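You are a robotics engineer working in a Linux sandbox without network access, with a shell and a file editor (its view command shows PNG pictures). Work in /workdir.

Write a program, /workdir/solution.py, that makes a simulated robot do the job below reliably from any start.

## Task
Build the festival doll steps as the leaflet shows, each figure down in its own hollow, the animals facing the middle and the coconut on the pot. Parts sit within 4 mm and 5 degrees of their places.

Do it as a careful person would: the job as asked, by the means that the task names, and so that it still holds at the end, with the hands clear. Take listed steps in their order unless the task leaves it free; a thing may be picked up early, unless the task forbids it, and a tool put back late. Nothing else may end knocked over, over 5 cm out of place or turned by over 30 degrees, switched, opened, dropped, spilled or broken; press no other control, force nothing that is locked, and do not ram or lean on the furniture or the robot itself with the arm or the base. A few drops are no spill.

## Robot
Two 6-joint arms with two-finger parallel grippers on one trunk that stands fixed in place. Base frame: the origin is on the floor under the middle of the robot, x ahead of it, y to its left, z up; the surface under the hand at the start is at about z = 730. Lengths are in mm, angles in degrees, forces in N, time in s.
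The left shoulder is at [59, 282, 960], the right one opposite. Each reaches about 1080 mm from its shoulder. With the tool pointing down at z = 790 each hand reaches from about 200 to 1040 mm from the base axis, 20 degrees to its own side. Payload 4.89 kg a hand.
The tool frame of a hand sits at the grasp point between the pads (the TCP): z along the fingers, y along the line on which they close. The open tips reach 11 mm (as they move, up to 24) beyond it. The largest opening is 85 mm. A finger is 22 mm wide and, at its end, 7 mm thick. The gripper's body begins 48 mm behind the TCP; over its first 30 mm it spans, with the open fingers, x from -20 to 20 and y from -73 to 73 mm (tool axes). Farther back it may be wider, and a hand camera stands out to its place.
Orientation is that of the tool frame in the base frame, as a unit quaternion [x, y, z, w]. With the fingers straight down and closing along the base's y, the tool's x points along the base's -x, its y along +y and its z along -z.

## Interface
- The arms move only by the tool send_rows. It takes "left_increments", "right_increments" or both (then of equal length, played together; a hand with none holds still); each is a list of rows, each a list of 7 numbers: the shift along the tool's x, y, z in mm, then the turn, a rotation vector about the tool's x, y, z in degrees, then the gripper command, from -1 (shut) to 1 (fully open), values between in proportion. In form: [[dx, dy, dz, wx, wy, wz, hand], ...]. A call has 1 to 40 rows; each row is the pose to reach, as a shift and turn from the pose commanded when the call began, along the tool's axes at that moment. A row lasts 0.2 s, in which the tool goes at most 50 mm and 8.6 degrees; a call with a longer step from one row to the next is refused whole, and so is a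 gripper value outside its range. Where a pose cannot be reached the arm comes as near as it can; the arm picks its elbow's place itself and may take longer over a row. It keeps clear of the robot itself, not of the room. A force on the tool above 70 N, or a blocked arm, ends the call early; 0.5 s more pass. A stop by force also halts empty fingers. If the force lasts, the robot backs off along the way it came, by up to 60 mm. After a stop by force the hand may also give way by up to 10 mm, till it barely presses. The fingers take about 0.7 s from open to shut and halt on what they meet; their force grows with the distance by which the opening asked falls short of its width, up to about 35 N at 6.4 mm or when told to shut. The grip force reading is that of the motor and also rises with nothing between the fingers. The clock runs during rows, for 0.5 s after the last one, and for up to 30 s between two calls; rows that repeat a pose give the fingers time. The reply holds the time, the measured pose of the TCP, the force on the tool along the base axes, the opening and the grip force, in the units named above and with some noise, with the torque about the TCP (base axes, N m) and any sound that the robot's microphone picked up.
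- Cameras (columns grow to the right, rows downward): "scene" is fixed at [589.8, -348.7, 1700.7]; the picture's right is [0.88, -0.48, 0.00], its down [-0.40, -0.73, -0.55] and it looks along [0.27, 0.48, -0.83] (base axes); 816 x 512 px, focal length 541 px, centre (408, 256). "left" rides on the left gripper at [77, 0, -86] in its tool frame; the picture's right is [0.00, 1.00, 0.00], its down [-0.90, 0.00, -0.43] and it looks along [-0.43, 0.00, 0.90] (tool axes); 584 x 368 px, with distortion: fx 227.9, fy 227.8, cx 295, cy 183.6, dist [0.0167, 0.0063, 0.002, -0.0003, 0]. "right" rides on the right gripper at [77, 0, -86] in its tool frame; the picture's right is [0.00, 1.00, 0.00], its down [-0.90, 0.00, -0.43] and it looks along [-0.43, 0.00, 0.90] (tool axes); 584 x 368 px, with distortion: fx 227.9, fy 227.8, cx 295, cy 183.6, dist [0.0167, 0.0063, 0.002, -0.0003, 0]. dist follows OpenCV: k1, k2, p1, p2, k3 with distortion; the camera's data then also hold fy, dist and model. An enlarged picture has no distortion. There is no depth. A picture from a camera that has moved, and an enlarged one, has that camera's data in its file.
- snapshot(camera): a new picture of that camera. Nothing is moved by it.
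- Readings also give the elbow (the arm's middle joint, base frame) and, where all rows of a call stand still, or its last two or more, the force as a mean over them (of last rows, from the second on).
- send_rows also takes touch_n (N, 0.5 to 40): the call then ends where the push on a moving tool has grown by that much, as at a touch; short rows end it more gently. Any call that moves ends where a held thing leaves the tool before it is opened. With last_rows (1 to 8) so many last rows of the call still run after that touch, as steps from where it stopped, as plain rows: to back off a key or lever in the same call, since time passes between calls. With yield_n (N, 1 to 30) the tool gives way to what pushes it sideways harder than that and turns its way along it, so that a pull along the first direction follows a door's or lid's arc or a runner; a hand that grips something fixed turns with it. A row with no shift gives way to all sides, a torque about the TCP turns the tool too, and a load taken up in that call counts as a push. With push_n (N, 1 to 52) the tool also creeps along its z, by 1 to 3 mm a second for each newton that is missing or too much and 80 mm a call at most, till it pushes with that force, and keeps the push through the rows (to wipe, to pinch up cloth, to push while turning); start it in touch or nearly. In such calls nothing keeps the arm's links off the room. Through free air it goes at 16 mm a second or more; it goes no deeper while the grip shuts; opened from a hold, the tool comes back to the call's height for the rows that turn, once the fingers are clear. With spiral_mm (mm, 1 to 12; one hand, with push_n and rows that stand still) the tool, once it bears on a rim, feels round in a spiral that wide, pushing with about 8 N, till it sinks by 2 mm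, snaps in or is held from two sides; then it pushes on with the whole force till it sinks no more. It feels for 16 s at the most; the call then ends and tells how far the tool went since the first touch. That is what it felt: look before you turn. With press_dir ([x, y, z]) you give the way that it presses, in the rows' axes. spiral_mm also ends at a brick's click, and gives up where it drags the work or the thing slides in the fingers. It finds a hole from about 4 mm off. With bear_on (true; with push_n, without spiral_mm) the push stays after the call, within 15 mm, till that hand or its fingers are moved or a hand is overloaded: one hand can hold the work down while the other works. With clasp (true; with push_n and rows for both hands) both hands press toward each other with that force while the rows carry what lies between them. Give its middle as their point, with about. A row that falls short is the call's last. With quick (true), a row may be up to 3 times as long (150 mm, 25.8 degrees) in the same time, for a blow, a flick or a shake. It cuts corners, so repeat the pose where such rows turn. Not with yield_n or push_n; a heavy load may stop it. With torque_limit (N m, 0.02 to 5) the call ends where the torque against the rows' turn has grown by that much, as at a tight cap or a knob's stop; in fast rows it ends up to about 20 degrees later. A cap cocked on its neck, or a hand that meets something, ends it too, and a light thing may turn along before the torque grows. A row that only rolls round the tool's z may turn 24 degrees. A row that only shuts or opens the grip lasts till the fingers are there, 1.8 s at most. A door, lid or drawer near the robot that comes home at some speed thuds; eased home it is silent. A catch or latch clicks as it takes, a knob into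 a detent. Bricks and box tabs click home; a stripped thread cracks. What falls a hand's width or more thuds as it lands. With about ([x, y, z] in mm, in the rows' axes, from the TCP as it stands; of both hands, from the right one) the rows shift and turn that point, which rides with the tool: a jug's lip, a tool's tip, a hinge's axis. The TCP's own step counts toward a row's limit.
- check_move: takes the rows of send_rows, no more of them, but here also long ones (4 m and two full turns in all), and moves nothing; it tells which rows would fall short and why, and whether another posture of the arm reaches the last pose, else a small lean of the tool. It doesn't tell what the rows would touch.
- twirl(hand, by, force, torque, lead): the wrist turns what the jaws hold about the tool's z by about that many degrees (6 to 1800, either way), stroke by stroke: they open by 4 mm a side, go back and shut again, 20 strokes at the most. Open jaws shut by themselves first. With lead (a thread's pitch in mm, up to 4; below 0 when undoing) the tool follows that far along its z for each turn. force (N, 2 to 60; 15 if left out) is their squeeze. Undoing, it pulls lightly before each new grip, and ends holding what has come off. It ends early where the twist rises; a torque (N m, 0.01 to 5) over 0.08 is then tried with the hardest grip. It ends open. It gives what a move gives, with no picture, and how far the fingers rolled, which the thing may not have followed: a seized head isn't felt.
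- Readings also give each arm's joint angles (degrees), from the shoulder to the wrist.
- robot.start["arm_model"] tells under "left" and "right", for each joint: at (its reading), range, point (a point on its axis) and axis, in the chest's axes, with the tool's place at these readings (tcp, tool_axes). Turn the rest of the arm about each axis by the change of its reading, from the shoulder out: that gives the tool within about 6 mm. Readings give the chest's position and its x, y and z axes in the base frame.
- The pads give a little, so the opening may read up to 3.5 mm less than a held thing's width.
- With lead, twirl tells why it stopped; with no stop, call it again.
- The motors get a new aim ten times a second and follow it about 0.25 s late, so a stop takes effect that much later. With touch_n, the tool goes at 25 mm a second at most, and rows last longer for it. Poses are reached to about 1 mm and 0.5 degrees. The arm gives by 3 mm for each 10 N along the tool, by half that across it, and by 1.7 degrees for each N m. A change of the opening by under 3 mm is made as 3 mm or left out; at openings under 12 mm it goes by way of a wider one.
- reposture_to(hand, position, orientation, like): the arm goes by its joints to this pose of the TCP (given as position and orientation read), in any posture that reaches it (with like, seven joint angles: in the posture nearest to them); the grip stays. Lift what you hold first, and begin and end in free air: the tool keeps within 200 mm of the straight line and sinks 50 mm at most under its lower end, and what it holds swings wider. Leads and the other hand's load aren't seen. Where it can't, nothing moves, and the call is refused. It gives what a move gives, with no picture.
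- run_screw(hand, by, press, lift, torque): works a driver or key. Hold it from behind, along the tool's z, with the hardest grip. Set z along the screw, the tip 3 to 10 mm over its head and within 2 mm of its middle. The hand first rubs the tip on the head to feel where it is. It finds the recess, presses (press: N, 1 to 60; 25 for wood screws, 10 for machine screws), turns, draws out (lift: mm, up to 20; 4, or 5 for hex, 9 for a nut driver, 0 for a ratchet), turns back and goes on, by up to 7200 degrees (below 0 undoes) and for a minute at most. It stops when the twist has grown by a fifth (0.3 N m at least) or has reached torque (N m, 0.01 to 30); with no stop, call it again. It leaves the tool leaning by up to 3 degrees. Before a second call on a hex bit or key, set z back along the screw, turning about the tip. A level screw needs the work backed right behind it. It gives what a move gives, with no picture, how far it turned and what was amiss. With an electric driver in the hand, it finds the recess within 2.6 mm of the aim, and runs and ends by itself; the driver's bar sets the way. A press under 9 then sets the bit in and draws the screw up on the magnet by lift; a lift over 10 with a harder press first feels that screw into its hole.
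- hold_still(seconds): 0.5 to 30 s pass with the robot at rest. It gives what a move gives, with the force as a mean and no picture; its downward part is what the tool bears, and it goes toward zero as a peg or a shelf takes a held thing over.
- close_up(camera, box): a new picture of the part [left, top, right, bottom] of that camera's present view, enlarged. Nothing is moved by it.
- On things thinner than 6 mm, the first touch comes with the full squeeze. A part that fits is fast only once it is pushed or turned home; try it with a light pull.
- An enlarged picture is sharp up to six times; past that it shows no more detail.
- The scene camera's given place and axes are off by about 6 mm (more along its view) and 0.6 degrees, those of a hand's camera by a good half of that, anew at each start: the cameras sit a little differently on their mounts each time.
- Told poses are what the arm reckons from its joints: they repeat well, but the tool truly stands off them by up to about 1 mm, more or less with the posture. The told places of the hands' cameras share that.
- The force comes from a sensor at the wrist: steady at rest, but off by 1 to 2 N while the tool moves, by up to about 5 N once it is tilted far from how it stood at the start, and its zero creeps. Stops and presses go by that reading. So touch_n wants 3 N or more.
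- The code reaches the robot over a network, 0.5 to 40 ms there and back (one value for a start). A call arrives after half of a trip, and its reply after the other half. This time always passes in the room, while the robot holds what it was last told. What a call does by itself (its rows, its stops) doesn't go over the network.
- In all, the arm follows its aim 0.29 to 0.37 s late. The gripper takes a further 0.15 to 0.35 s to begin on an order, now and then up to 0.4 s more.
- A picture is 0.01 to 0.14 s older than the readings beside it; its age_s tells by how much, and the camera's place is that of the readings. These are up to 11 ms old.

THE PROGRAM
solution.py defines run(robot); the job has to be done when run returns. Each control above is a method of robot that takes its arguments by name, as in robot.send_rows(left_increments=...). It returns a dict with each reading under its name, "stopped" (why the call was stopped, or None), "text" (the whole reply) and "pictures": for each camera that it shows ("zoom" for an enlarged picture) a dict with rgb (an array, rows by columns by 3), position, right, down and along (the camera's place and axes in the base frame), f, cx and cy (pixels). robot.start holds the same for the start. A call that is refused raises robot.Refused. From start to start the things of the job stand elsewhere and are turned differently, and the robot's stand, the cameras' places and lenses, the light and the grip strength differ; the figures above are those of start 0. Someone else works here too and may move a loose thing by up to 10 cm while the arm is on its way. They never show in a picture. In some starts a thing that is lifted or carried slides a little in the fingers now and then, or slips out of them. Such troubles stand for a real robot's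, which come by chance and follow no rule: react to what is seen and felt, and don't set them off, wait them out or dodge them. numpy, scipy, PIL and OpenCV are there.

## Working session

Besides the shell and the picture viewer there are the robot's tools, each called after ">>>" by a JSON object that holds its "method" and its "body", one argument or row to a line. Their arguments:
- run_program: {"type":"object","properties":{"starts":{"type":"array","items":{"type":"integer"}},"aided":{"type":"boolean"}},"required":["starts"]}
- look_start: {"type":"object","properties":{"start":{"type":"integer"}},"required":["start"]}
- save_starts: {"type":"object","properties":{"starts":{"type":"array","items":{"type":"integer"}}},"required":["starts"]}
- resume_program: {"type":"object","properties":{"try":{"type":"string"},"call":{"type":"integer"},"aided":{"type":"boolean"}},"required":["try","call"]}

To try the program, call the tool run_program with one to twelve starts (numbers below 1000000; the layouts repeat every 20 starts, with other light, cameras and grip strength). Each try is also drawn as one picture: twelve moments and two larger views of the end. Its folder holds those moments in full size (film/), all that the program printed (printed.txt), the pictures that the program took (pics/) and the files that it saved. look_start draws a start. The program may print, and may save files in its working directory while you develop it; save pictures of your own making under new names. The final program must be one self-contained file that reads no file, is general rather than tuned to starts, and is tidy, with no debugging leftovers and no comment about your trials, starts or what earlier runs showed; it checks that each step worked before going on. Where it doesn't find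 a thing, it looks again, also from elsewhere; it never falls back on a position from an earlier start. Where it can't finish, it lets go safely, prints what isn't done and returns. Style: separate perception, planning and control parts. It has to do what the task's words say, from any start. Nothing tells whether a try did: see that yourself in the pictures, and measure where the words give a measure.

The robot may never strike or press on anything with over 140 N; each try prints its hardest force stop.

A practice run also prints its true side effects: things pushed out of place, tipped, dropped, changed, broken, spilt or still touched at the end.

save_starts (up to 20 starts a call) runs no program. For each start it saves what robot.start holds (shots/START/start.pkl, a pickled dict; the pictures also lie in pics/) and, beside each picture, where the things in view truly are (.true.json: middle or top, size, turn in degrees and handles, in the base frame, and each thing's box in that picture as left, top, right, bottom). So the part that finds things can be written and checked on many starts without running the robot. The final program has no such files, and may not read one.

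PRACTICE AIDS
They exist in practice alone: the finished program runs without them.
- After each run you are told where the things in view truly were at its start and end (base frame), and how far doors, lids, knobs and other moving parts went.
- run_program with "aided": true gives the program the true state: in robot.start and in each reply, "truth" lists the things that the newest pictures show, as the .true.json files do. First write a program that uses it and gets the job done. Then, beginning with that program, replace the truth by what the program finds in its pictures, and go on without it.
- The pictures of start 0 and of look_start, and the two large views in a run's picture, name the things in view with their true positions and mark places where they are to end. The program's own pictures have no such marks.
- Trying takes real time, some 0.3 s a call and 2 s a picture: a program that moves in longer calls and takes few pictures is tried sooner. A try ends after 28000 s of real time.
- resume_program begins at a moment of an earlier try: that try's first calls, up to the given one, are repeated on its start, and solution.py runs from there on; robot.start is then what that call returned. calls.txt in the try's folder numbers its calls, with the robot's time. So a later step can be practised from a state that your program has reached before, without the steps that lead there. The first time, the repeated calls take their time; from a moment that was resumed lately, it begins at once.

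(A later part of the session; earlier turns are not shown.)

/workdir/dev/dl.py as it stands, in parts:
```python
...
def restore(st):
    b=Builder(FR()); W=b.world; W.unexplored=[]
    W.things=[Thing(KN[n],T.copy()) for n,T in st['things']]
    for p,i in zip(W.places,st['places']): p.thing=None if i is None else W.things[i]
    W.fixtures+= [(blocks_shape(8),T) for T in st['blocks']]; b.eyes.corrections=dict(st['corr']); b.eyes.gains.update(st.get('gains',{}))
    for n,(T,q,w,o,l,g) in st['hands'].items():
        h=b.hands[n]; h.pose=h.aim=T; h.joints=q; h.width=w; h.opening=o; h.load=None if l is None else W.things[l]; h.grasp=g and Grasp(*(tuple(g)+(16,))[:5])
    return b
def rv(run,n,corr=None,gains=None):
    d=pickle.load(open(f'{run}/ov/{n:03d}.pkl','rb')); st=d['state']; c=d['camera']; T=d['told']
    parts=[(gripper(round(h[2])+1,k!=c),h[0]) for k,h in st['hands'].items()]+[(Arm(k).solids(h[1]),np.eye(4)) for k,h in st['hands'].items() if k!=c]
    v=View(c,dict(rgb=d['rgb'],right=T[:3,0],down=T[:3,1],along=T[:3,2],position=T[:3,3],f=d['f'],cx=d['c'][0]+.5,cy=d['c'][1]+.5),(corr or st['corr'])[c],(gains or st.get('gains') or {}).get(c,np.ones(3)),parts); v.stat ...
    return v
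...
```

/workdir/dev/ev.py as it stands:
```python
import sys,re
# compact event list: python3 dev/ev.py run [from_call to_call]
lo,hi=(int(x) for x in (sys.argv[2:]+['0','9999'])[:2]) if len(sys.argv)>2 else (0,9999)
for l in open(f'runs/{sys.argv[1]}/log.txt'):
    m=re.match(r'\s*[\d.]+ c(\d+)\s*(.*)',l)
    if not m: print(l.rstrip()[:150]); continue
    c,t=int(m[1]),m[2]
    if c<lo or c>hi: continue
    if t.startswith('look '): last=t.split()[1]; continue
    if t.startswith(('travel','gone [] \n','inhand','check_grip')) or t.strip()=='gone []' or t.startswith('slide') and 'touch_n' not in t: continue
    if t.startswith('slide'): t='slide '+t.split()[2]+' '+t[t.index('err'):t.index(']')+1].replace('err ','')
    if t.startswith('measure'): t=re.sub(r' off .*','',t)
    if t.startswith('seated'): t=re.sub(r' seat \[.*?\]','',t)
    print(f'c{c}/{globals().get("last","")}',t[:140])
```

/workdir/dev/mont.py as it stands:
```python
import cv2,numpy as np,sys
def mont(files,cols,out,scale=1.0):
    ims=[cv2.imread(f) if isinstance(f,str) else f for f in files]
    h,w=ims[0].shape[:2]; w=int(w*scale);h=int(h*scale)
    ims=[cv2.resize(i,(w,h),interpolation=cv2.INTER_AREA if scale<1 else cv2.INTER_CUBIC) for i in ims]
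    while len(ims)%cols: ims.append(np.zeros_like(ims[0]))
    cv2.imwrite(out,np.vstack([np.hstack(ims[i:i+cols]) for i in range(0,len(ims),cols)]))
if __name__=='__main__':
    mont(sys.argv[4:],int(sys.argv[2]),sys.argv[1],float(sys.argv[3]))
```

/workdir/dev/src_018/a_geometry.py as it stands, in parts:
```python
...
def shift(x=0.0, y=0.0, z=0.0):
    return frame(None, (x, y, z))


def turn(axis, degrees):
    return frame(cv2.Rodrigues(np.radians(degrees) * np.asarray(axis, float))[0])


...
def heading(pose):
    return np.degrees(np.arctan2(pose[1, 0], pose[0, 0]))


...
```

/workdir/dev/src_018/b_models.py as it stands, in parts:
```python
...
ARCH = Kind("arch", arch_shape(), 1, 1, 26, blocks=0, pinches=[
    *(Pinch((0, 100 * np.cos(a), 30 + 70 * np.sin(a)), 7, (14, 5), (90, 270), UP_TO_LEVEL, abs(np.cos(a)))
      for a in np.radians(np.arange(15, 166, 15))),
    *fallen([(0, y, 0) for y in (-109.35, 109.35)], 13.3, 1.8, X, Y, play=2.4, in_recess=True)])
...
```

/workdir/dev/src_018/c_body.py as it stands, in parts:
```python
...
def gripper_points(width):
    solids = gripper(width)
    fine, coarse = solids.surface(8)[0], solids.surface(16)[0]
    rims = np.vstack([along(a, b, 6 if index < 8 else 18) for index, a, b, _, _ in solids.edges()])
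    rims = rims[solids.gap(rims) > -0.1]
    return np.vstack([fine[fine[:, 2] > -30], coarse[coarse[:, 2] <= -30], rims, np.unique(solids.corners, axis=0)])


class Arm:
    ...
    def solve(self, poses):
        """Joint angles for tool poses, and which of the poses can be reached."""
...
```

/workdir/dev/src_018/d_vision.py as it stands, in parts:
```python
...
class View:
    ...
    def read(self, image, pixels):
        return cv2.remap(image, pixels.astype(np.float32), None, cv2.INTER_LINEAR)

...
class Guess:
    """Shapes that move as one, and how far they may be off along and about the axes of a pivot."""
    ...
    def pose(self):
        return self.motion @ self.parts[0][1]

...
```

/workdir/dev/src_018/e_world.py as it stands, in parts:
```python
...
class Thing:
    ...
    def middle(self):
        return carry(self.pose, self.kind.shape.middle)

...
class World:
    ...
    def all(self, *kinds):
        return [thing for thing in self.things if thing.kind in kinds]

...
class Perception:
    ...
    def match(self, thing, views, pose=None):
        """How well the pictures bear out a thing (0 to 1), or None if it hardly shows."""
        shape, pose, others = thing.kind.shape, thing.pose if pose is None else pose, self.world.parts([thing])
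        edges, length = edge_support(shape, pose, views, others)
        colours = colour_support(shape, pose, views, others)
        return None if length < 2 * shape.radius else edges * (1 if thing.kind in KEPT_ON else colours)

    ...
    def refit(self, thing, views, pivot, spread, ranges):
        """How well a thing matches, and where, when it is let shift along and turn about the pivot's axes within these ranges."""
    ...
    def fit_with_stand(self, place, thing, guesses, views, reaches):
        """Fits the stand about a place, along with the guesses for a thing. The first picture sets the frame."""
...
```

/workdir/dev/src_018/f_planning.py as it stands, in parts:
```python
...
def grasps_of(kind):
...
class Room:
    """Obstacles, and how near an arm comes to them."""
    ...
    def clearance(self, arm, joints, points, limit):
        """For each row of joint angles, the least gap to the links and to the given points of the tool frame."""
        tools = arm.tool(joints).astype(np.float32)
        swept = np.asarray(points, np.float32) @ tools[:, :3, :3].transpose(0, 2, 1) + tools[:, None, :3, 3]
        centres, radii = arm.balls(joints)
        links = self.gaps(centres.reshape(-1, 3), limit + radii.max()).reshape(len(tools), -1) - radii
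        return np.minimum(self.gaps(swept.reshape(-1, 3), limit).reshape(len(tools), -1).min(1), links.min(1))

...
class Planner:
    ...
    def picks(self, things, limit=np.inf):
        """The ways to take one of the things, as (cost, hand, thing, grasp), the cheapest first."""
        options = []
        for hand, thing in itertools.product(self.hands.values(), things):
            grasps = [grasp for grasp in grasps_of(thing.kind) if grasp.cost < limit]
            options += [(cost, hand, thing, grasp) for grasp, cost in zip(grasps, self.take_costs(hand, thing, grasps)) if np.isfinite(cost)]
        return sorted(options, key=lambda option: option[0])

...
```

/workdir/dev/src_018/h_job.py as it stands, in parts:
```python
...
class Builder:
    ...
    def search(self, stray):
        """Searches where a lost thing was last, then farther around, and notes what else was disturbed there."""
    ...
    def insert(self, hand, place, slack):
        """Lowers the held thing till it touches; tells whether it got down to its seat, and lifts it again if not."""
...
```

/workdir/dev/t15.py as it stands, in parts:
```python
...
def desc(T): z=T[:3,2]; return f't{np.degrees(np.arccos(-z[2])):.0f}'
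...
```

View /workdir/view/a.png

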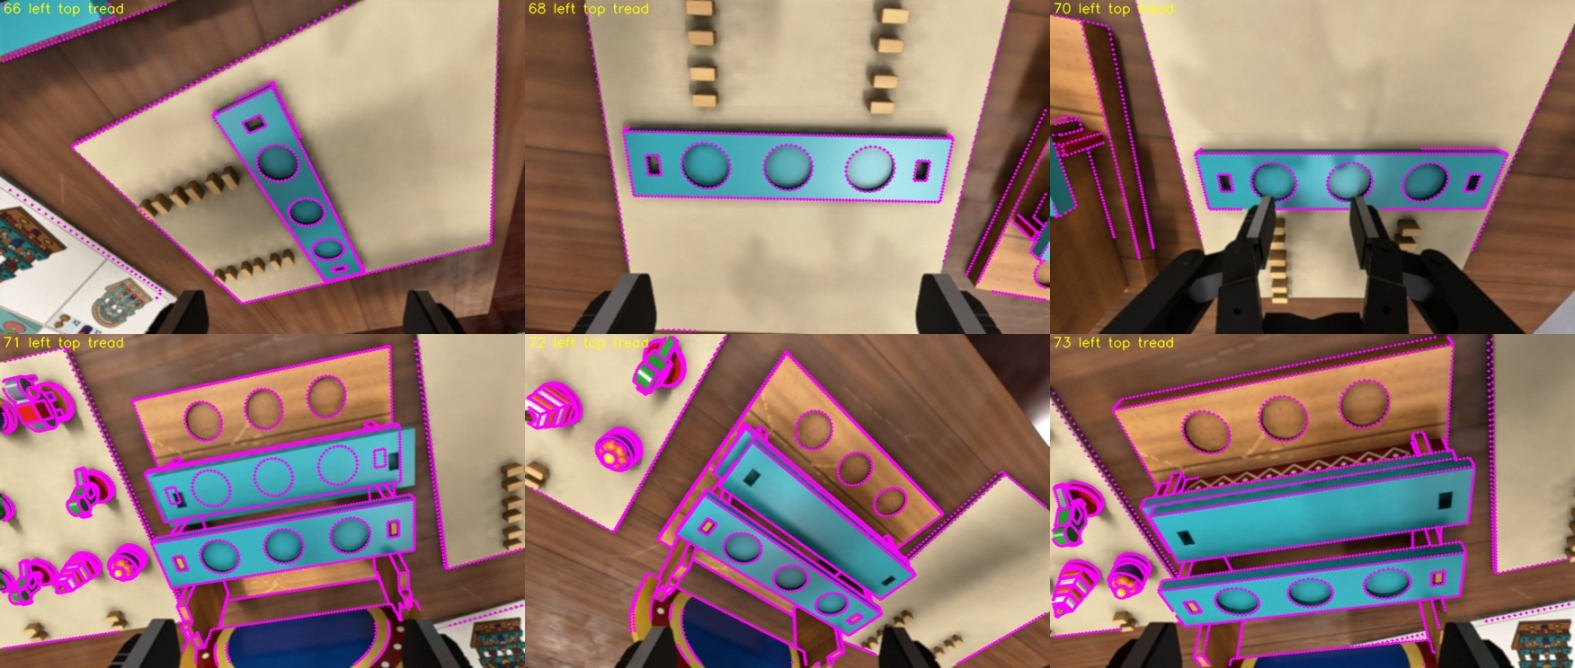

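```bash
cd /workdir; for r in 51 57 58; do echo == $r; grep -B3 "cannot be taken as it" runs/018_start$r/log.txt | grep "look\|discover" | awk '/look/{n=$4} /discover/{print n, $0}' | awk '{k=$5; if(!(k in s)){s[k]=1; print}}' | cut -c1-130; done; python3 dev/ev.py 018_start51 60 330 | cut -c1-140 | grep -v "^c[0-9/]* \(examine\|search\|slide True\|gone \[\]\|MISSING \['base\)" | head -50
```

```text
== 51
== 57
180 1041.2 c433    discover cow (766.5 190.4 765.3 y-130.6 l108.4) 0.42 
300 1691.0 c633    discover basket (873.0 30.2 738.0 y83.6 l1.0) 0.46 
== 58
129  776.3 c310    discover tower (884.3 60.4 749.5 y-100.1 l103.0) 0.45 true[ 0.4  0.6 -1.8]y-100.0
c63/30 discover side (862.8 406.2 768.9 y-49.0 l98.4) 0.60 true[ 0.6  1.1 -0.1]y-49.0
c63/30 draw_base_near
c63/30 reach left side (942 543 818 t0 a-162) w 8 g0.0
c66/31 locate side True 0.33 [-5.5 8.8 0.4 0.0 -1.2 -3.3] (934.7 543.5 737.9 y-99.3 l0.8) true[2.2 0.4 0.4]y-95.0
c66/31 TROUBLE reach_for the side is not where it was
c70/33 discover side (943.8 542.2 737.9 y-95.1 l6.3) 0.58 true[-0.6  1.1  0.7]y-95.0
c79/37 discover side (946.7 542.1 738.6 y-93.7 l8.2) 0.38 true[-1.2  1.1  0.4]y-95.0
c79/37 draw_base_near
c79/37 reach left side (936 551 818 t8 a-5) w 8 g0.0
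c82/38 locate side True 0.54 [-1.7 1.4 -1.4 1.3 1.3 -0.5] (945.0 543.5 737.2 y-94.3 l6.9) true[-1.1  1.1  1.5]y-95.0
c85/39 close True w8.0/8.0 [-0.1, 0.8, 0.7]
c86/39 put
c90/41 measure [1, 1] 0.43 0.64 held [-0.0 -0.7 0.6 -0.6 0.0 -0.3] seat [0.1 -0.0 -0.7 -0.1 0.2 -0.8]
c91/41 slide False [-0.7 0.5 9.4 -0.1 0.2 0.0]
c92/41 insert False
c95/43 measure [1, 1] 0.35 0.61 held [4.0 -0.5 2.0 -0.3 -3.9 0.1] seat [2.1 0.4 -0.3 -0.1 -0.0 -0.3]
c96/43 slide False [0.5 0.1 5.9 -0.2 -0.2 0.3]
c96/43 insert True
c100/45 seated left side True 0.33 off [0.8 0.6 -0.8 0.3 -0.5 0.2] true[-0.6 -0.4  0.4]y-1.0
c100/45 ==== FILL right side cpu118
c100/45 reach left side (847 470 797 t14 a170) w 53.5 g11.0
c102/46 locate side True 0.73 [1.6 -0.9 -1.7 -0.9 -1.7 -0.1] (864.4 405.3 767.1 y-48.9 l97.8) true[-0.3  2.2  0.9]y-49.0
c105/47 close True w53.2/53.5 [0.2, -0.8, 1.7]
c106/47 hand_over
c108/48 reach right side (741 -112 910 t45 a143) w 8 g1.8
c111/49 locate side True 0.41 [0.2 0.3 1.6 0.2 -0.9 2.1] (754.1 -1.8 868.1 y-152.7 l60.1) true[-0.2  0.2 -1.4]y-154.0
c114/50 close True w8.0/8.0 [3.3, 1.3, 0.4]
c116/50 put
c122/52 measure [1, 1] 0.48 0.74 held [1.4 -1.1 -1.0 -0.1 -0.0 0.1] seat [1.5 -0.6 0.3 -0.1 -0.3 0.5]
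c123/52 slide False [0.6 -0.2 7.9 -0.0 -0.4 -0.0]
c124/52 insert False
c127/54 measure [1, 1] 0.41 0.63 held [-8.2 1.1 8.7 0.7 2.0 0.3] seat [0.4 -0.3 -0.5 0.2 -0.0 0.2]
c128/54 slide False [1.5 0.1 15.4 0.2 0.0 0.2]
c129/54 insert False
c132/56 measure [1, 1] 0.39 0.57 held [-2.6 -1.4 -3.7 -0.9 3.8 -0.5] seat [-0.7 0.7 0.6 -0.2 0.1 -0.1]
c133/56 slide False [1.1 0.0 12.7 -0.2 -0.1 -0.5]
c134/56 insert False
c137/58 measure [1, 1] 0.47 0.77 held [-1.7 0.3 1.7 0.1 1.6 0.3] seat [-2.1 0.1 0.4 -0.0 0.1 -0.4]
c138/58 slide False [0.4 0.1 8.1 -0.0 -0.0 0.1]
c138/58 insert True
c142/60 seated right side True 0.28 off [-1.3 -0.3 3.6 -0.2 0.3 -0.6] true[-2.8  1.2  1.3]y-2.0
c142/60 TROUBLE put the side does not sit right
c142/60 reach left side (842 127 820 t0 a-103) w 8 g0.0
c145/61 locate side True 0.39 [-0.4 1.3 -0.4 0.2 0.1 -0.2] (849.3 127.6 739.6 y-2.3 l0.2) true[-2.4  0.2  1.7]y-2.0
c148/62 close True w8.0/8.0 [-0.5, -2.7, 0.3]
c149/62 put
c153/64 measure [1, 1] 0.49 0.58 held [-7.2 2.1 3.9 0.4 3.6 0.0] seat [-0.7 1.9 -1.1 0.2 0.2 -0.6]
c154/64 slide False [0.6 0.5 7.1 0.2 -0.5 0.1]
c154/64 insert True
c158/66 seated right side True 0.58 off [0.8 0.3 -0.4 0.2 -0.2 0.4] true[0.  0.6 0. ]y-2.0
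```

```bash
cd /workdir; python3 dev/ev.py 018_start51 159 900 | cut -c1-130 | grep -v "^c[0-9/]* \(examine\|search\|slide\|gone \[\]\|MISSING \['base\|close True\|set_\)" | head -24; python3 dev/mont.py view/a.png 3 0.9 runs/018_start57/ov/{178,180,300}.jpg runs/018_start58/ov/{127,129}.jpg runs/018_start51/ov/078.jpg; grep -n -B2 -A3 "basket cannot" runs/018_start57/log.txt | head -12 | cut -c1-150
```

```text
c160/67 locate arch True 0.77 [-0.6 -1.1 -0.9 0.0 0.0 -0.4] (968.4 -85.2 738.3 y6.3 l0.7) true[ 0.3  1.2 -0.9]y-83.0
c164/68 put
c164/68 PROVOKE arch 3 16
c169/68 TROUBLE put the arch slipped out of the fingers
c174/70 discover arch (970.8 -55.7 759.0 y-171.3 l102.5) 0.45 true[-0.7 -0.2 -1.5]y-84.0
c183/74 discover arch (970.7 -56.4 758.7 y-172.8 l102.0) 0.47 true[-0.6  0.4 -1.8]y-84.0
c183/74 reach right parrot (879 -95 787 t1 a95) w 14.8 g0.0
c186/75 locate parrot False 0.01 [0.0 0.0 0.0 0.0 -0.0 -0.0] (879.2 -94.2 738.7 y8.6 l1.1) 
c186/75 TROUBLE reach_for the parrot is not where it was
c196/83 discover parrot (939.8 -95.6 739.4 y7.1 l1.3) 0.50 true[-0.7  0.5 -1.4]y6.0
c204/87 discover parrot (939.9 -96.1 738.8 y6.5 l0.9) 0.50 true[-1.   0.6 -0.9]y6.0
c204/87 reach right parrot (937 -97 787 t9 a10) w 14.8 g0.1
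c207/88 locate parrot True 0.61 [-0.0 0.2 0.1 0.1 0.0 -0.3] (939.8 -95.9 738.9 y6.2 l0.9) true[-1.   0.4 -1. ]y6.0
c216/90 reach right cow (880 -155 786 t1 a27) w 15 g0.0
c218/91 locate cow True 0.58 [0.3 0.0 0.0 -0.0 -0.1 0.1] (886.5 -154.1 738.8 y6.9 l0.9) 
c227/93 reach right cow (887 -145 787 t0 a1) w 15 g0.0
c229/94 locate cow True 0.56 [-0.9 0.1 -1.0 0.0 -0.2 0.0] (892.1 -145.2 738.9 y-0.3 l0.6) 
c238/96 reach right cow (887 -146 787 t0 a-36) w 15 g0.0
c240/97 locate cow True 0.56 [-0.6 0.4 -1.0 0.1 -0.3 0.5] (892.8 -145.4 739.1 y0.5 l0.4) 
c248/99 reach right cow (887 -145 785 t0 a84) w 15 g0.0
c250/100 locate cow True 0.56 [-0.5 0.0 0.4 -0.1 -0.2 0.5] (892.6 -145.1 738.3 y0.7 l0.3) 
c258/102 reach right cow (887 -146 787 t0 a-12) w 15 g0.0
c260/103 locate cow True 0.56 [-0.7 0.2 -1.2 0.1 -0.2 -0.2] (892.5 -145.4 739.1 y-0.2 l0.4) 
c269/105 reach right cow (888 -146 785 t0 a-176) w 15 g0.0
872-1626.1 c613    look 288 left f385
873-1626.1 c613    discover cow (766.7 190.5 765.2 y-130.8 l108.6) 0.44 
874:1626.1 c613  TROUBLE advance the basket cannot be taken as it seems to lie
875-1626.1 c613  search
876-1644.1 c615   travel left 3 (836 49 928 t5 a-23) e45 err0.4
877-1644.1 c616   look 289 left f393
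--
897-1691.0 c633    look 300 left f530
898-1691.0 c633    discover basket (873.0 30.2 738.0 y83.6 l1.0) 0.46 
899:1691.0 c633  TROUBLE advance the basket cannot be taken as it seems to lie
900-1691.0 c633  search
901-1703.8 c635   travel left 2 (836 48 928 t5 a-27) e45 err0.4
```

View /workdir/view/a.png

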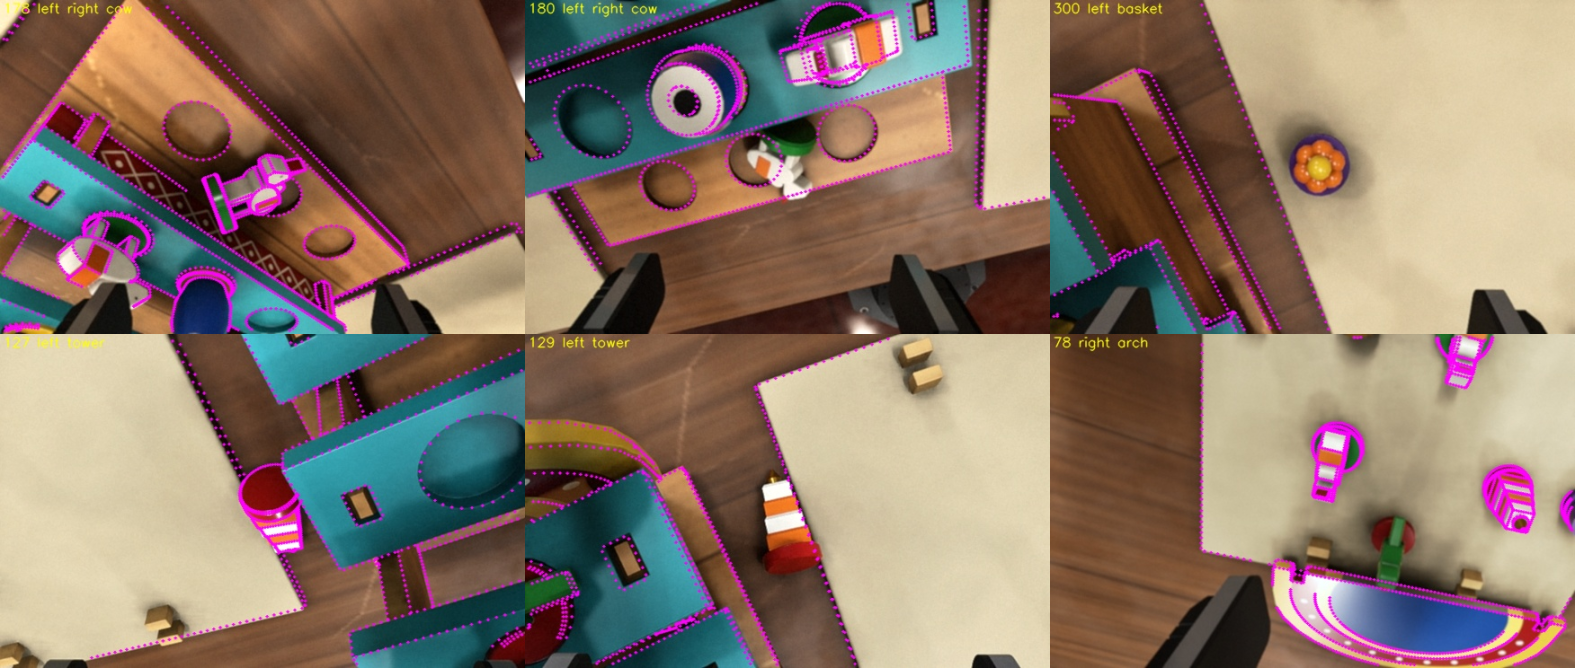

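```bash
cd /workdir; cat dev/t47.py | cut -c1-200; cat > dev/t54.py <<'EOF'
exec(open("dev/t34.py").read().rsplit("if __name__",1)[0])
def case(run,n,kind,near):
    b=restore(rv('runs/'+run,n).state); W,P=b.world,b.planner; b.base_is_near=True
    t=min(W.all(KN[kind]),key=lambda t:np.linalg.norm(t.middle[:2]-near)); return b,t
CASES=[('018_start57',181,'cow',(766,190)),('018_start58',130,'tower',(884,60)),('018_start51',75,'arch',(1026,-50)),('018_start55',77,'tread',(804,229))]
if __name__=='__main__':
  for c in CASES:
    run,n=c[:2]
    for k in range(n,n+9):
        b,t=case(run,k,*c[2:]) if KN[c[2]].name in [x[0] for x in rv('runs/'+run,k).state['things']] else (None,None)
        if t and np.linalg.norm(t.middle[:2]-c[3])<25: break
    o=b.planner.picks([t]); print(c,k,t.middle.round(),len(o),[(round(x[0]),x[1].name[0],x[3].width,round(x[3].cost),desc(t.pose@x[3].pose)) for x in o[:8]])
EOF
python3 dev/t54.py
```

```text
# mock replay from a look: python3 dev/t47.py run look
exec(open('dev/t34.py').read().split("if __name__=='__main__'")[0])
st=pickle.load(open(f'runs/{sys.argv[1]}/ov/{int(sys.argv[2]):03d}.pkl','rb'))['state']
b=restore(st); b.base_is_near=True; W,P=b.world,b.planner
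pl=next(p for p in W.places if not p.thing)
_go=Builder.go
def go(s,h,T):
    try: _go(s,h,T)
    except Trouble:
        print('NOWAY',h.name,h.joints.round(),h.arm.solve(T)[0].round(),T[:3,3].round()); global LAST; LAST=h,T; raise
Builder.go=go
n=0
for i in range(10):
    if pl.thing or n>0: break
    try: b.advance(pl)
    except Trouble as e: TR.append('!'+str(e)); n+=1
print(pl.name,TR)
if n:
    h,T=LAST; room=Room(W.obstacles([h.load])+body_of(P.other(h))); pts=P.swept_points(h)
    (a,c),ok=h.arm.solve([h.pose,T]); print(ok,room.clearance(h.arm,np.linspace(a,c,12),pts,30))
('018_start57', 181, 'cow', (766, 190)) 189 [744. 203. 756.] 0 []
('018_start58', 130, 'tower', (884, 60)) 138 [913.  56. 742.] 0 []
('018_start51', 75, 'arch', (1026, -50)) 75 [1027.  -50.  747.] 0 []
('018_start55', 77, 'tread', (804, 229)) 77 [802. 220. 784.] 2 [(9, 'l', 31.6, 9, 't1'), (9, 'l', 31.6, 9, 't1')]
```

```bash
cd /workdir; cat > dev/t55.py <<'EOF'
import glob,re,sys,numpy as np
R=[]
for f in sorted(sum([glob.glob(f'runs/{p}_*/log.txt') for p in sys.argv[1:]],[])):
    L=open(f).read().split('\n')
    for i,l in enumerate(L):
        if ' insert True' in l:
            z=float(re.search(r'err \[(.*?)\]',L[i-1])[1].split()[2])-6
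            s=next((x for x in L[i:i+8] if ' seated ' in x),None)
            if not s: continue
            m=re.search(r'seated (.*?) (True|False) (\S+) seat \[(.*?)\] off \[(.*?)\]',s); off=np.array(m[5].split(),float)
            R.append((m[1].split()[-1],z,float(m[3]) if m[3]!='None' else np.nan,off[2],np.hypot(*off[:2]),f[5:16],s.split()[1]))
for k in dict.fromkeys(r[0] for r in R):
    A=np.array([r[1:5] for r in R if r[0]==k]); print('%-9s n%3d'%(k,len(A)),' | '.join(' '.join('%5.2f'%v for v in np.nanpercentile(A[:,j],(0,10,50,90,100))) for j in range(4)))
print([(r[0],round(r[1],1),r[2],r[3],r[5],r[6]) for r in R if r[0] not in('side','arch','apron','tread') and (r[1]>1.1 or r[2]<.36 or r[3]>1.8)])
EOF
python3 dev/t55.py 017 018 | sed 's/np.float64//g'
```

```text
side      n 38 -4.10 -0.96  0.40  1.13  2.10 |  0.26  0.35  0.57  0.62  0.64 | -5.00 -1.00 -0.80 -0.30  3.60 |  0.14  0.37  0.78  1.12  2.91
arch      n 17 -1.10 -0.80 -0.50  0.38  0.50 |  0.51  0.52  0.55  0.61  0.63 | -1.20 -0.80 -0.20  0.34  0.60 |  0.14  0.19  0.50  0.74  1.43
apron     n 17 -1.60 -1.36 -0.80 -0.30  2.20 |  0.44  0.45  0.48  0.52  0.57 | -1.80 -1.52 -0.80 -0.30 -0.20 |  0.10  0.10  0.58  0.85  0.95
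tread     n 48 -1.80 -1.43 -0.95 -0.57 -0.40 |  0.59  0.66  0.71  0.76  0.81 | -1.60 -1.33 -0.90 -0.80 -0.50 |  0.10  0.19  0.40  0.74  1.36
pot       n 15  0.20  0.38  0.80  1.06  1.50 |  0.39  0.42  0.46  0.50  0.55 |  0.10  0.44  0.80  1.46  1.60 |  0.10  0.14  0.32  0.51  0.78
parrot    n 33 -2.80 -0.88  0.20  0.80  1.70 |  0.29  0.46  0.53  0.63  0.66 | -2.10 -0.54  0.30  1.68  3.10 |  0.22  0.36  0.90  1.68  3.40
coconut   n 14 -1.50  0.13  0.80  1.48  2.10 |  0.51  0.52  0.63  0.69  0.75 | -0.50  0.43  0.85  1.51  2.00 |  0.36  0.40  0.66  1.09  1.40
tower     n 14 -0.70 -0.48  0.35  1.09  1.60 |  0.47  0.47  0.53  0.56  0.60 | -0.40 -0.24  0.75  1.34  2.10 |  0.10  0.19  0.47  0.81  1.14
elephant  n 28 -1.10 -0.70  0.00  0.73  1.40 |  0.44  0.48  0.52  0.59  0.62 | -1.00 -0.63 -0.10  0.70  1.60 |  0.10  0.14  0.47  0.75  0.89
drum      n 14  0.40  0.53  1.00  1.44  1.80 |  0.52  0.53  0.58  0.65  0.70 |  0.10  0.33  1.10  1.87  2.70 |  0.00  0.10  0.36  1.03  1.90
cow       n 27 -0.90 -0.58  0.10  0.90  1.40 |  0.42  0.44  0.50  0.62  0.63 | -0.60 -0.20  0.30  0.94  1.20 |  0.10  0.22  0.54  1.36  2.67
basket    n 13 -0.10  0.62  0.90  1.30  1.40 |  0.42  0.49  0.53  0.56  0.56 |  0.50  0.62  1.00  1.60  1.70 |  0.00  0.15  0.51  0.85  1.17
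lamp      n 28 -0.80 -0.56  0.10  0.96  1.30 |  0.43  0.53  0.64  0.70  0.71 | -0.30 -0.03  0.50  1.26  2.50 |  0.10  0.22  0.42  0.83  1.17
[('coconut', 2.1, 0.55, (2.0), '017_start42', 'c210'), ('tower', 1.3, 0.54, (1.4), '017_start42', 'c223'), ('drum', 1.2, 0.61, (1.6), '017_start44', 'c285'), ('cow', 1.4, 0.48, (0.7), '017_start44', 'c309'), ('basket', 1.4, 0.5, (1.0), '017_start45', 'c314'), ('drum', 1.3, 0.58, (1.9), '017_start46', 'c281'), ('parrot', 1.7, 0.45, (2.3), '017_start47', 'c195'), ('basket', 1.3, 0.51, (1.7), '017_start47', 'c309'), ('lamp', 1.3, 0.55, (1.2), '017_start47', 'c340'), ('tower', 1.6, 0.54, (2.1), '018_start50', 'c481'), ('elephant', 1.4, 0.55, (1.6), '018_start50', 'c493'), ('parrot', 1.6, 0.29, (2.3), '018_start52', 'c268'), ('drum', 1.8, 0.53, (2.7), '018_start52', 'c386'), ('parrot', 1.0, 0.53, (3.1), '018_start52', 'c645'), ('pot', 1.5, 0.44, (1.6), '018_start53', 'c161'), ('drum', 1.3, 0.58, (1.8), '018_start54', 'c424'), ('lamp', 1.3, 0.64, (2.5), '018_start54', 'c522'), ('coconut', 1.6, 0.68, (1.6), '018_start58', 'c243'), ('drum', 1.5, 0.54, (0.5), '018_start58', 'c558'), ('basket', 1.3, 0.56, (1.0), '018_start58', 'c595'), ('coconut', 1.2, 0.69, (1.1), '018_start59', 'c340')]
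```

```bash
cd /workdir; cat > dev/t56.py <<'EOF'
exec(open('dev/dl.py').read())
import re
def events(pats):
    for f in sorted(sum([glob.glob(f'runs/{p}*/log.txt') for p in pats],[])):
        L=open(f).read().split('\n'); run=os.path.dirname(f)
        for i,l in enumerate(L):
            m=re.search(r'seated (.*?) (True|False) .*true\[.*\]y(\S+)',l)
            if m and m[1].split()[-1] in('parrot','elephant','cow','tower'):
                ns=[]; j=i-1
                while ' look ' in L[j]: ns.insert(0,int(L[j].split()[3])); j-=1
                yield run,ns,m[1],float(m[3])
def variant(E,place,views,mode):
    thing=place.thing
    if len(views)>1: E.fit_with_stand(place,thing,[],views,(4,2.5,1.5))
    if mode==2:
        E.fit_with_stand(place,thing,[],views,(3,1.5))
        thing.pose=E.refit(thing,views,shift(*thing.middle),(2,2,.8,.5,.5,8),(3,3,0,0,0,15))[1]
    g=Guess([thing.part],thing.pose,(2,2,.8,.5,.5,3 if mode==0 else 8))
    E.fit_with_stand(place,thing,[g],views,(3,1.5,.8) if mode!=1 else (3,2,1.5,.8,.8)); thing.pose=g.pose
    return E.match(thing,views) or 0
R={}
for k,(run,ns,name,ty) in enumerate(events(sys.argv[2:])):
    if k%int(sys.argv[1]) and not(run.endswith('52') and ns[-1]>280 and 'right parrot' in name): continue
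    for mode in (0,1,2):
        for d in (0,8*(-1)**(k//3)):
            V=[rv(run,n) for n in ns]; b=restore(V[-1].state); pl=next(p for p in b.world.places if p.name==name)
            pl.thing.pose=pl.thing.pose@turn(Z,d); s=variant(b.eyes,pl,V,mode)
            per=90 if name=='tower' else 180
            e=(heading(pl.thing.pose)-ty+per/2)%per-per/2
            R.setdefault((name.split()[-1],mode,abs(d)),[]).append(e)
            if run.endswith('52') and ns[-1]>280 and 'right parrot' in name and d==0: print(ns,mode,round(e,1),round(s,2))
for k in sorted(R): print(k,len(R[k]),np.percentile(np.abs(R[k]),(50,90,100)).round(1))
EOF
timeout 560 python3 dev/t56.py 3 017_start4 018_start5[0249]
```

```text
[281] 0 1.8 0.53
[281] 1 2.1 0.52
[281] 2 0.7 0.54
[287, 288] 0 5.0 0.5
[287, 288] 1 5.1 0.51
[287, 288] 2 5.0 0.47
[298] 0 3.1 0.51
[298] 1 2.0 0.5
[298] 2 2.0 0.52
('cow', 0, 0) 1 [0.7 0.7 0.7]
('cow', 0, 8) 1 [2.2 2.2 2.2]
('cow', 1, 0) 1 [0.7 0.7 0.7]
('cow', 1, 8) 1 [0.9 0.9 0.9]
('cow', 2, 0) 1 [0.8 0.8 0.8]
('cow', 2, 8) 1 [0.9 0.9 0.9]
('elephant', 0, 0) 23 [0.8 1.5 1.8]
('elephant', 0, 8) 23 [0.2 1.6 2.9]
('elephant', 1, 0) 23 [0.9 1.6 1.9]
('elephant', 1, 8) 23 [0.9 1.6 2.2]
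('elephant', 2, 0) 23 [0.8 1.4 1.5]
('elephant', 2, 8) 23 [0.8 1.4 1.9]
('parrot', 0, 0) 27 [1.1 2.6 5. ]
('parrot', 0, 8) 27 [1.7 3.7 7.9]
('parrot', 1, 0) 27 [1.2 2.4 5.1]
('parrot', 1, 8) 27 [1.3 2.7 7.9]
('parrot', 2, 0) 27 [1.2 2.1 5. ]
('parrot', 2, 8) 27 [1.2 2.5 7.8]
('tower', 0, 0) 2 [0.6 1.  1.1]
('tower', 0, 8) 2 [1.5 1.9 1.9]
('tower', 1, 0) 2 [0.6 1.  1.1]
('tower', 1, 8) 2 [0.7 1.2 1.3]
('tower', 2, 0) 2 [0.6 0.9 1. ]
('tower', 2, 8) 2 [0.6 1.  1. ]
```

```bash
cd /workdir; cat > /tmp/t.py <<'EOF'
exec(open("dev/t54.py").read().rsplit("if __name__",1)[0])
b,t=case('018_start51',100,'arch',(1026,-50)); W=b.world
for g in grasps_of(ARCH):
    T=t.pose@g.pose
    if g.width<10 or T[2,2]>-.3: continue
    for h in b.hands.values():
        q,ok=h.arm.solve(T)
        if ok[0]: print(h.name,T[:3,3].round(),desc(T),q[0].round(),[(getattr(x,'kind',None) and x.kind.name,round(float(c),1)) for x,p in [(x,x.part) for x in W.things if x is not t]+[(None,p) for p in W.fixtures] for c in Room([p]).clearance(h.arm,q,gripper_points(round(g.width+5)),8) if c<3])
EOF
python3 /tmp/t.py | cut -c1-170 | head -20
```

```text
(no output)
```

```bash
cd /workdir; cat >> /tmp/t.py <<'EOF'
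print(t.pose.round(2))
for g in grasps_of(ARCH):
    T=t.pose@g.pose
    if g.width>10 and T[2,2]<-.3: print(T[:3,3].round(),T[:3,2].round(2),b.hands['right'].arm.solve(T)[0].round())
EOF
python3 /tmp/t.py 2>&1| cut -c1-170 | head -14
```

```text
[[ -0.21  -0.11   0.97 970.69]
 [ -0.03   0.99   0.11 -56.44]
 [ -0.98  -0.    -0.21 758.71]
 [  0.     0.     0.     1.  ]]
[ 987. -165.  781.] [-0.21 -0.03 -0.98] [[ 7. 85.  0. 73. 90.  1.]]
[ 987. -165.  781.] [-0.21 -0.03 -0.98] [[   7.   85.    0.   73.   90. -179.]]
[ 988. -164.  784.] [-0.21 -0.03 -0.98] [[ 7. 85.  0. 73. 90.  1.]]
[ 988. -164.  784.] [-0.21 -0.03 -0.98] [[   7.   85.    0.   73.   90. -179.]]
[ 981. -165.  781.] [ 0.05  0.   -1.  ] [[ 7. 86.  0. 89. 90.  1.]]
[ 993. -164.  779.] [-0.45 -0.05 -0.89] [[   7.   85.    0.   58.   90. -179.]]
[ 981. -165.  784.] [ 0.05  0.   -1.  ] [[ 7. 86.  0. 89. 90.  1.]]
[ 994. -164.  782.] [-0.45 -0.05 -0.89] [[   7.   85.    0.   58.   90. -179.]]
[ 981. -165.  781.] [ 0.05  0.   -1.  ] [[   7.   86.    0.   89.   90. -179.]]
[ 993. -164.  779.] [-0.45 -0.05 -0.89] [[ 7. 85.  0. 58. 90.  1.]]
```

```bash
cd /workdir; sed -n 95,249p src/a_geometry.py
```

```text
def box(x0, x1, y0, y1, z0, z1):
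    return np.array(list(itertools.product((x0, x1), (y0, y1), (z0, z1))), float)


def prism(outline, width, middle=0.0):
    """An outline in x and z, drawn out along y."""
    return np.array([(x, middle + s * width / 2, z) for x, z in outline for s in (-1, 1)], float)


def circle(x, y, radius, corners=24):
    a = np.arange(corners) * 2 * np.pi / corners
    return np.c_[x + radius * np.cos(a), y + radius * np.sin(a)]


def lathe(profile, corners=24):
    """A profile of (radius, height) turned about z."""
    return np.vstack([np.c_[circle(0, 0, r, corners), np.full(corners, z)] for r, z in profile])


def level(outline, z):
    return np.c_[np.asarray(outline, float), np.full(len(outline), z)]


def rectangle(x, y, dx, dy):
    return [(x - dx / 2, y - dy / 2), (x + dx / 2, y - dy / 2), (x + dx / 2, y + dy / 2), (x - dx / 2, y + dy / 2)]


def along(a, b, spacing):
    count = max(1, int(round(np.linalg.norm(b - a) / spacing)))
    return a + (b - a) * ((np.arange(count) + 0.5) / count)[:, None]


def grid(middle, first, second, step):
    """Points about the middle, out to the two given vectors either way."""
    a, b = (np.linspace(-1, 1, 2 * int(round(np.linalg.norm(v) / step)) + 1) for v in (first, second))
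    return (middle + a[:, None, None] * first + b[:, None] * second).reshape(-1, 3)


def spiral(count):
    """Directions spread evenly over the sphere."""
    z, angle = (2 * np.arange(count) + 1) / count - 1, np.arange(count) * np.pi * (3 - np.sqrt(5))
    return np.c_[np.sqrt(1 - z * z) * np.cos(angle), np.sqrt(1 - z * z) * np.sin(angle), z]


class Solids:
    """A union of convex solids, each given by its corner points."""

    def __init__(self, pieces):
        self.hulls = [ConvexHull(points) for points in pieces]
        planes = [h.equations[np.unique(h.equations.round(3) + 0.0, axis=0, return_index=True)[1]] for h in self.hulls]
        self.first = np.cumsum([0] + [len(p) for p in planes[:-1]])
        self.planes = np.vstack(planes).astype(np.float32)
        self.corners = np.vstack([h.points[h.vertices] for h in self.hulls])
        self.low, self.high = self.corners.min(0), self.corners.max(0)
        self.middle = (self.low + self.high) / 2
        self.extent = (self.high - self.low) / 2
        self.radius = np.linalg.norm(self.corners - self.middle, axis=1).max()

    def heights(self, points):
        return np.asarray(points, np.float32) @ self.planes[:, :3].T + self.planes[:, 3]

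    def gaps(self, points):
        """How far each point lies outside each solid (never overstated; below 0 inside)."""
        return np.maximum.reduceat(self.heights(points), self.first, axis=1)

    def gap(self, points):
        return self.gaps(points).min(1)

    def hides(self, points, eye, skin=0.2):
        """Whether the line from each point to the eye passes through a solid."""
        hidden = np.zeros(len(points), bool)
        near = off_line(self.middle, eye, points) < self.radius - min(skin, 0)
        if near.any():
            start = self.heights(points[near]) + np.float32(skin)
            slope = self.heights(eye[None]) + np.float32(skin) - start
            cut = -start / np.where(np.abs(slope) < 1e-6, np.float32(1e-6), slope)
            enter = np.maximum.reduceat(np.where(slope <= -1e-6, cut, 0), self.first, axis=1)
            leave = np.minimum.reduceat(np.where(slope > -1e-6, cut, 1), self.first, axis=1)
            hidden[near] = (np.maximum(enter, 0) < np.minimum(leave, 1)).any(1)
        return hidden

    def edges(self):
        """Each edge as (index of its solid, one end, other end, normals of its two faces)."""
        for index, hull in enumerate(self.hulls):
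            normals = hull.equations[:, :3]
            for face, others in enumerate(hull.neighbors):
                for k, other in enumerate(others):
                    if other > face and normals[face] @ normals[other] < 0.9999:
                        a, b = hull.points[np.delete(hull.simplices[face], k)]
                        yield index, a, b, normals[face], normals[other]

    def surface(self, spacing):
        """Evenly spread points on the outside, with their normals and the index of their solid."""
        rng = np.random.default_rng(0)
        found = []
        for index, hull in enumerate(self.hulls):
            triangles = hull.points[hull.simplices]
            area = np.linalg.norm(np.cross(triangles[:, 1] - triangles[:, 0], triangles[:, 2] - triangles[:, 0]), axis=1) / 2
            count = int(np.ceil(area.sum() / spacing ** 2))
            pick = np.searchsorted(np.cumsum(area), (np.arange(count) + 0.5) * area.sum() / count)
            points = np.einsum("nk,nkd->nd", rng.dirichlet((1, 1, 1), count), triangles[pick])
            found.append(np.c_[points, hull.equations[pick, :3], np.full(count, index)])
        found = np.vstack(found)
        found = found[self.gap(found[:, :3] + 0.1 * found[:, 3:6]) > 0]
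        return found[:, :3], found[:, 3:6], found[:, 6].astype(int)


class Shape(Solids):
    """Coloured solids, with points on the edges and faces by which a camera knows them."""

    def __init__(self, pieces, lines=(), paint=None, spacing=1.5, tolerance=0.25):
        super().__init__([points for _, points in pieces])
        self.spacing, self.tolerance = spacing, tolerance
        self.is_thin = self.extent.min() < 5
        colours = np.array([colour for colour, _ in pieces])
        self._sample_edges(colours, lines, spacing)
        self.face_points, self.face_normals, owner = self.surface(1.5 * spacing)
        self.face_colours = colours[owner].astype("U12")
        if paint:
            self.face_colours = paint(self.face_points, self.face_normals, self.face_colours)

    def _sample_edges(self, colours, lines, spacing):
        rows = [np.c_[p, np.tile(np.r_[unit(b - a), n1, n2, index], (len(p), 1))]
                for index, a, b, n1, n2 in self.edges() for p in [along(a, b, spacing)]]
        rows = np.vstack(rows)
        points, n1, n2, owner = rows[:, :3], rows[:, 6:9], rows[:, 9:12], rows[:, 12].astype(int)
        alike = colours[owner][:, None] == colours[None, :]
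        alike[np.arange(len(rows)), owner] = False
        sharp = dot(n1, n2) < np.cos(np.radians(38))
        keep = self.gap(points) > -0.05
        for a, b in ((n1, n2), (n2, n1)):
            onward = unit(b - a * dot(a, b)[:, None])
            below, above = (((self.gaps(points + 0.3 * onward + s * a) < 0) & alike).any(1) for s in (-0.03, 0.03))
            keep &= ~(below & ~above)
        rows = np.c_[rows[:, :12], sharp][keep]
        for line in lines:
            for a, b in zip(line[:-1], line[1:]):
                p = along(a, b, spacing)
                rows = np.vstack([rows, np.c_[p, np.tile(np.r_[unit(b - a), np.zeros(6), 1], (len(p), 1))]])
        self.edge_points, self.edge_tangents = rows[:, :3], rows[:, 3:6]
        self.edge_normals, self.edge_sharp = rows[:, 6:12].reshape(-1, 2, 3), rows[:, 12] > 0

    def seen_edges(self, eye):
        """Indices of the edge points that show from the eye (in the shape's frame), and which are outline."""
        facing = np.einsum("nkd,nd->nk", self.edge_normals, eye - self.edge_points) > 0
        outline = facing[:, 0] != facing[:, 1]
        index = np.flatnonzero(outline | (self.edge_sharp & (facing.any(1) | ~self.edge_normals.any((1, 2)))))
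        index = index[~self.hides(self.edge_points[index], eye)]
        return index, outline[index]


def loop(points):
    return np.vstack([points, points[:1]])
```

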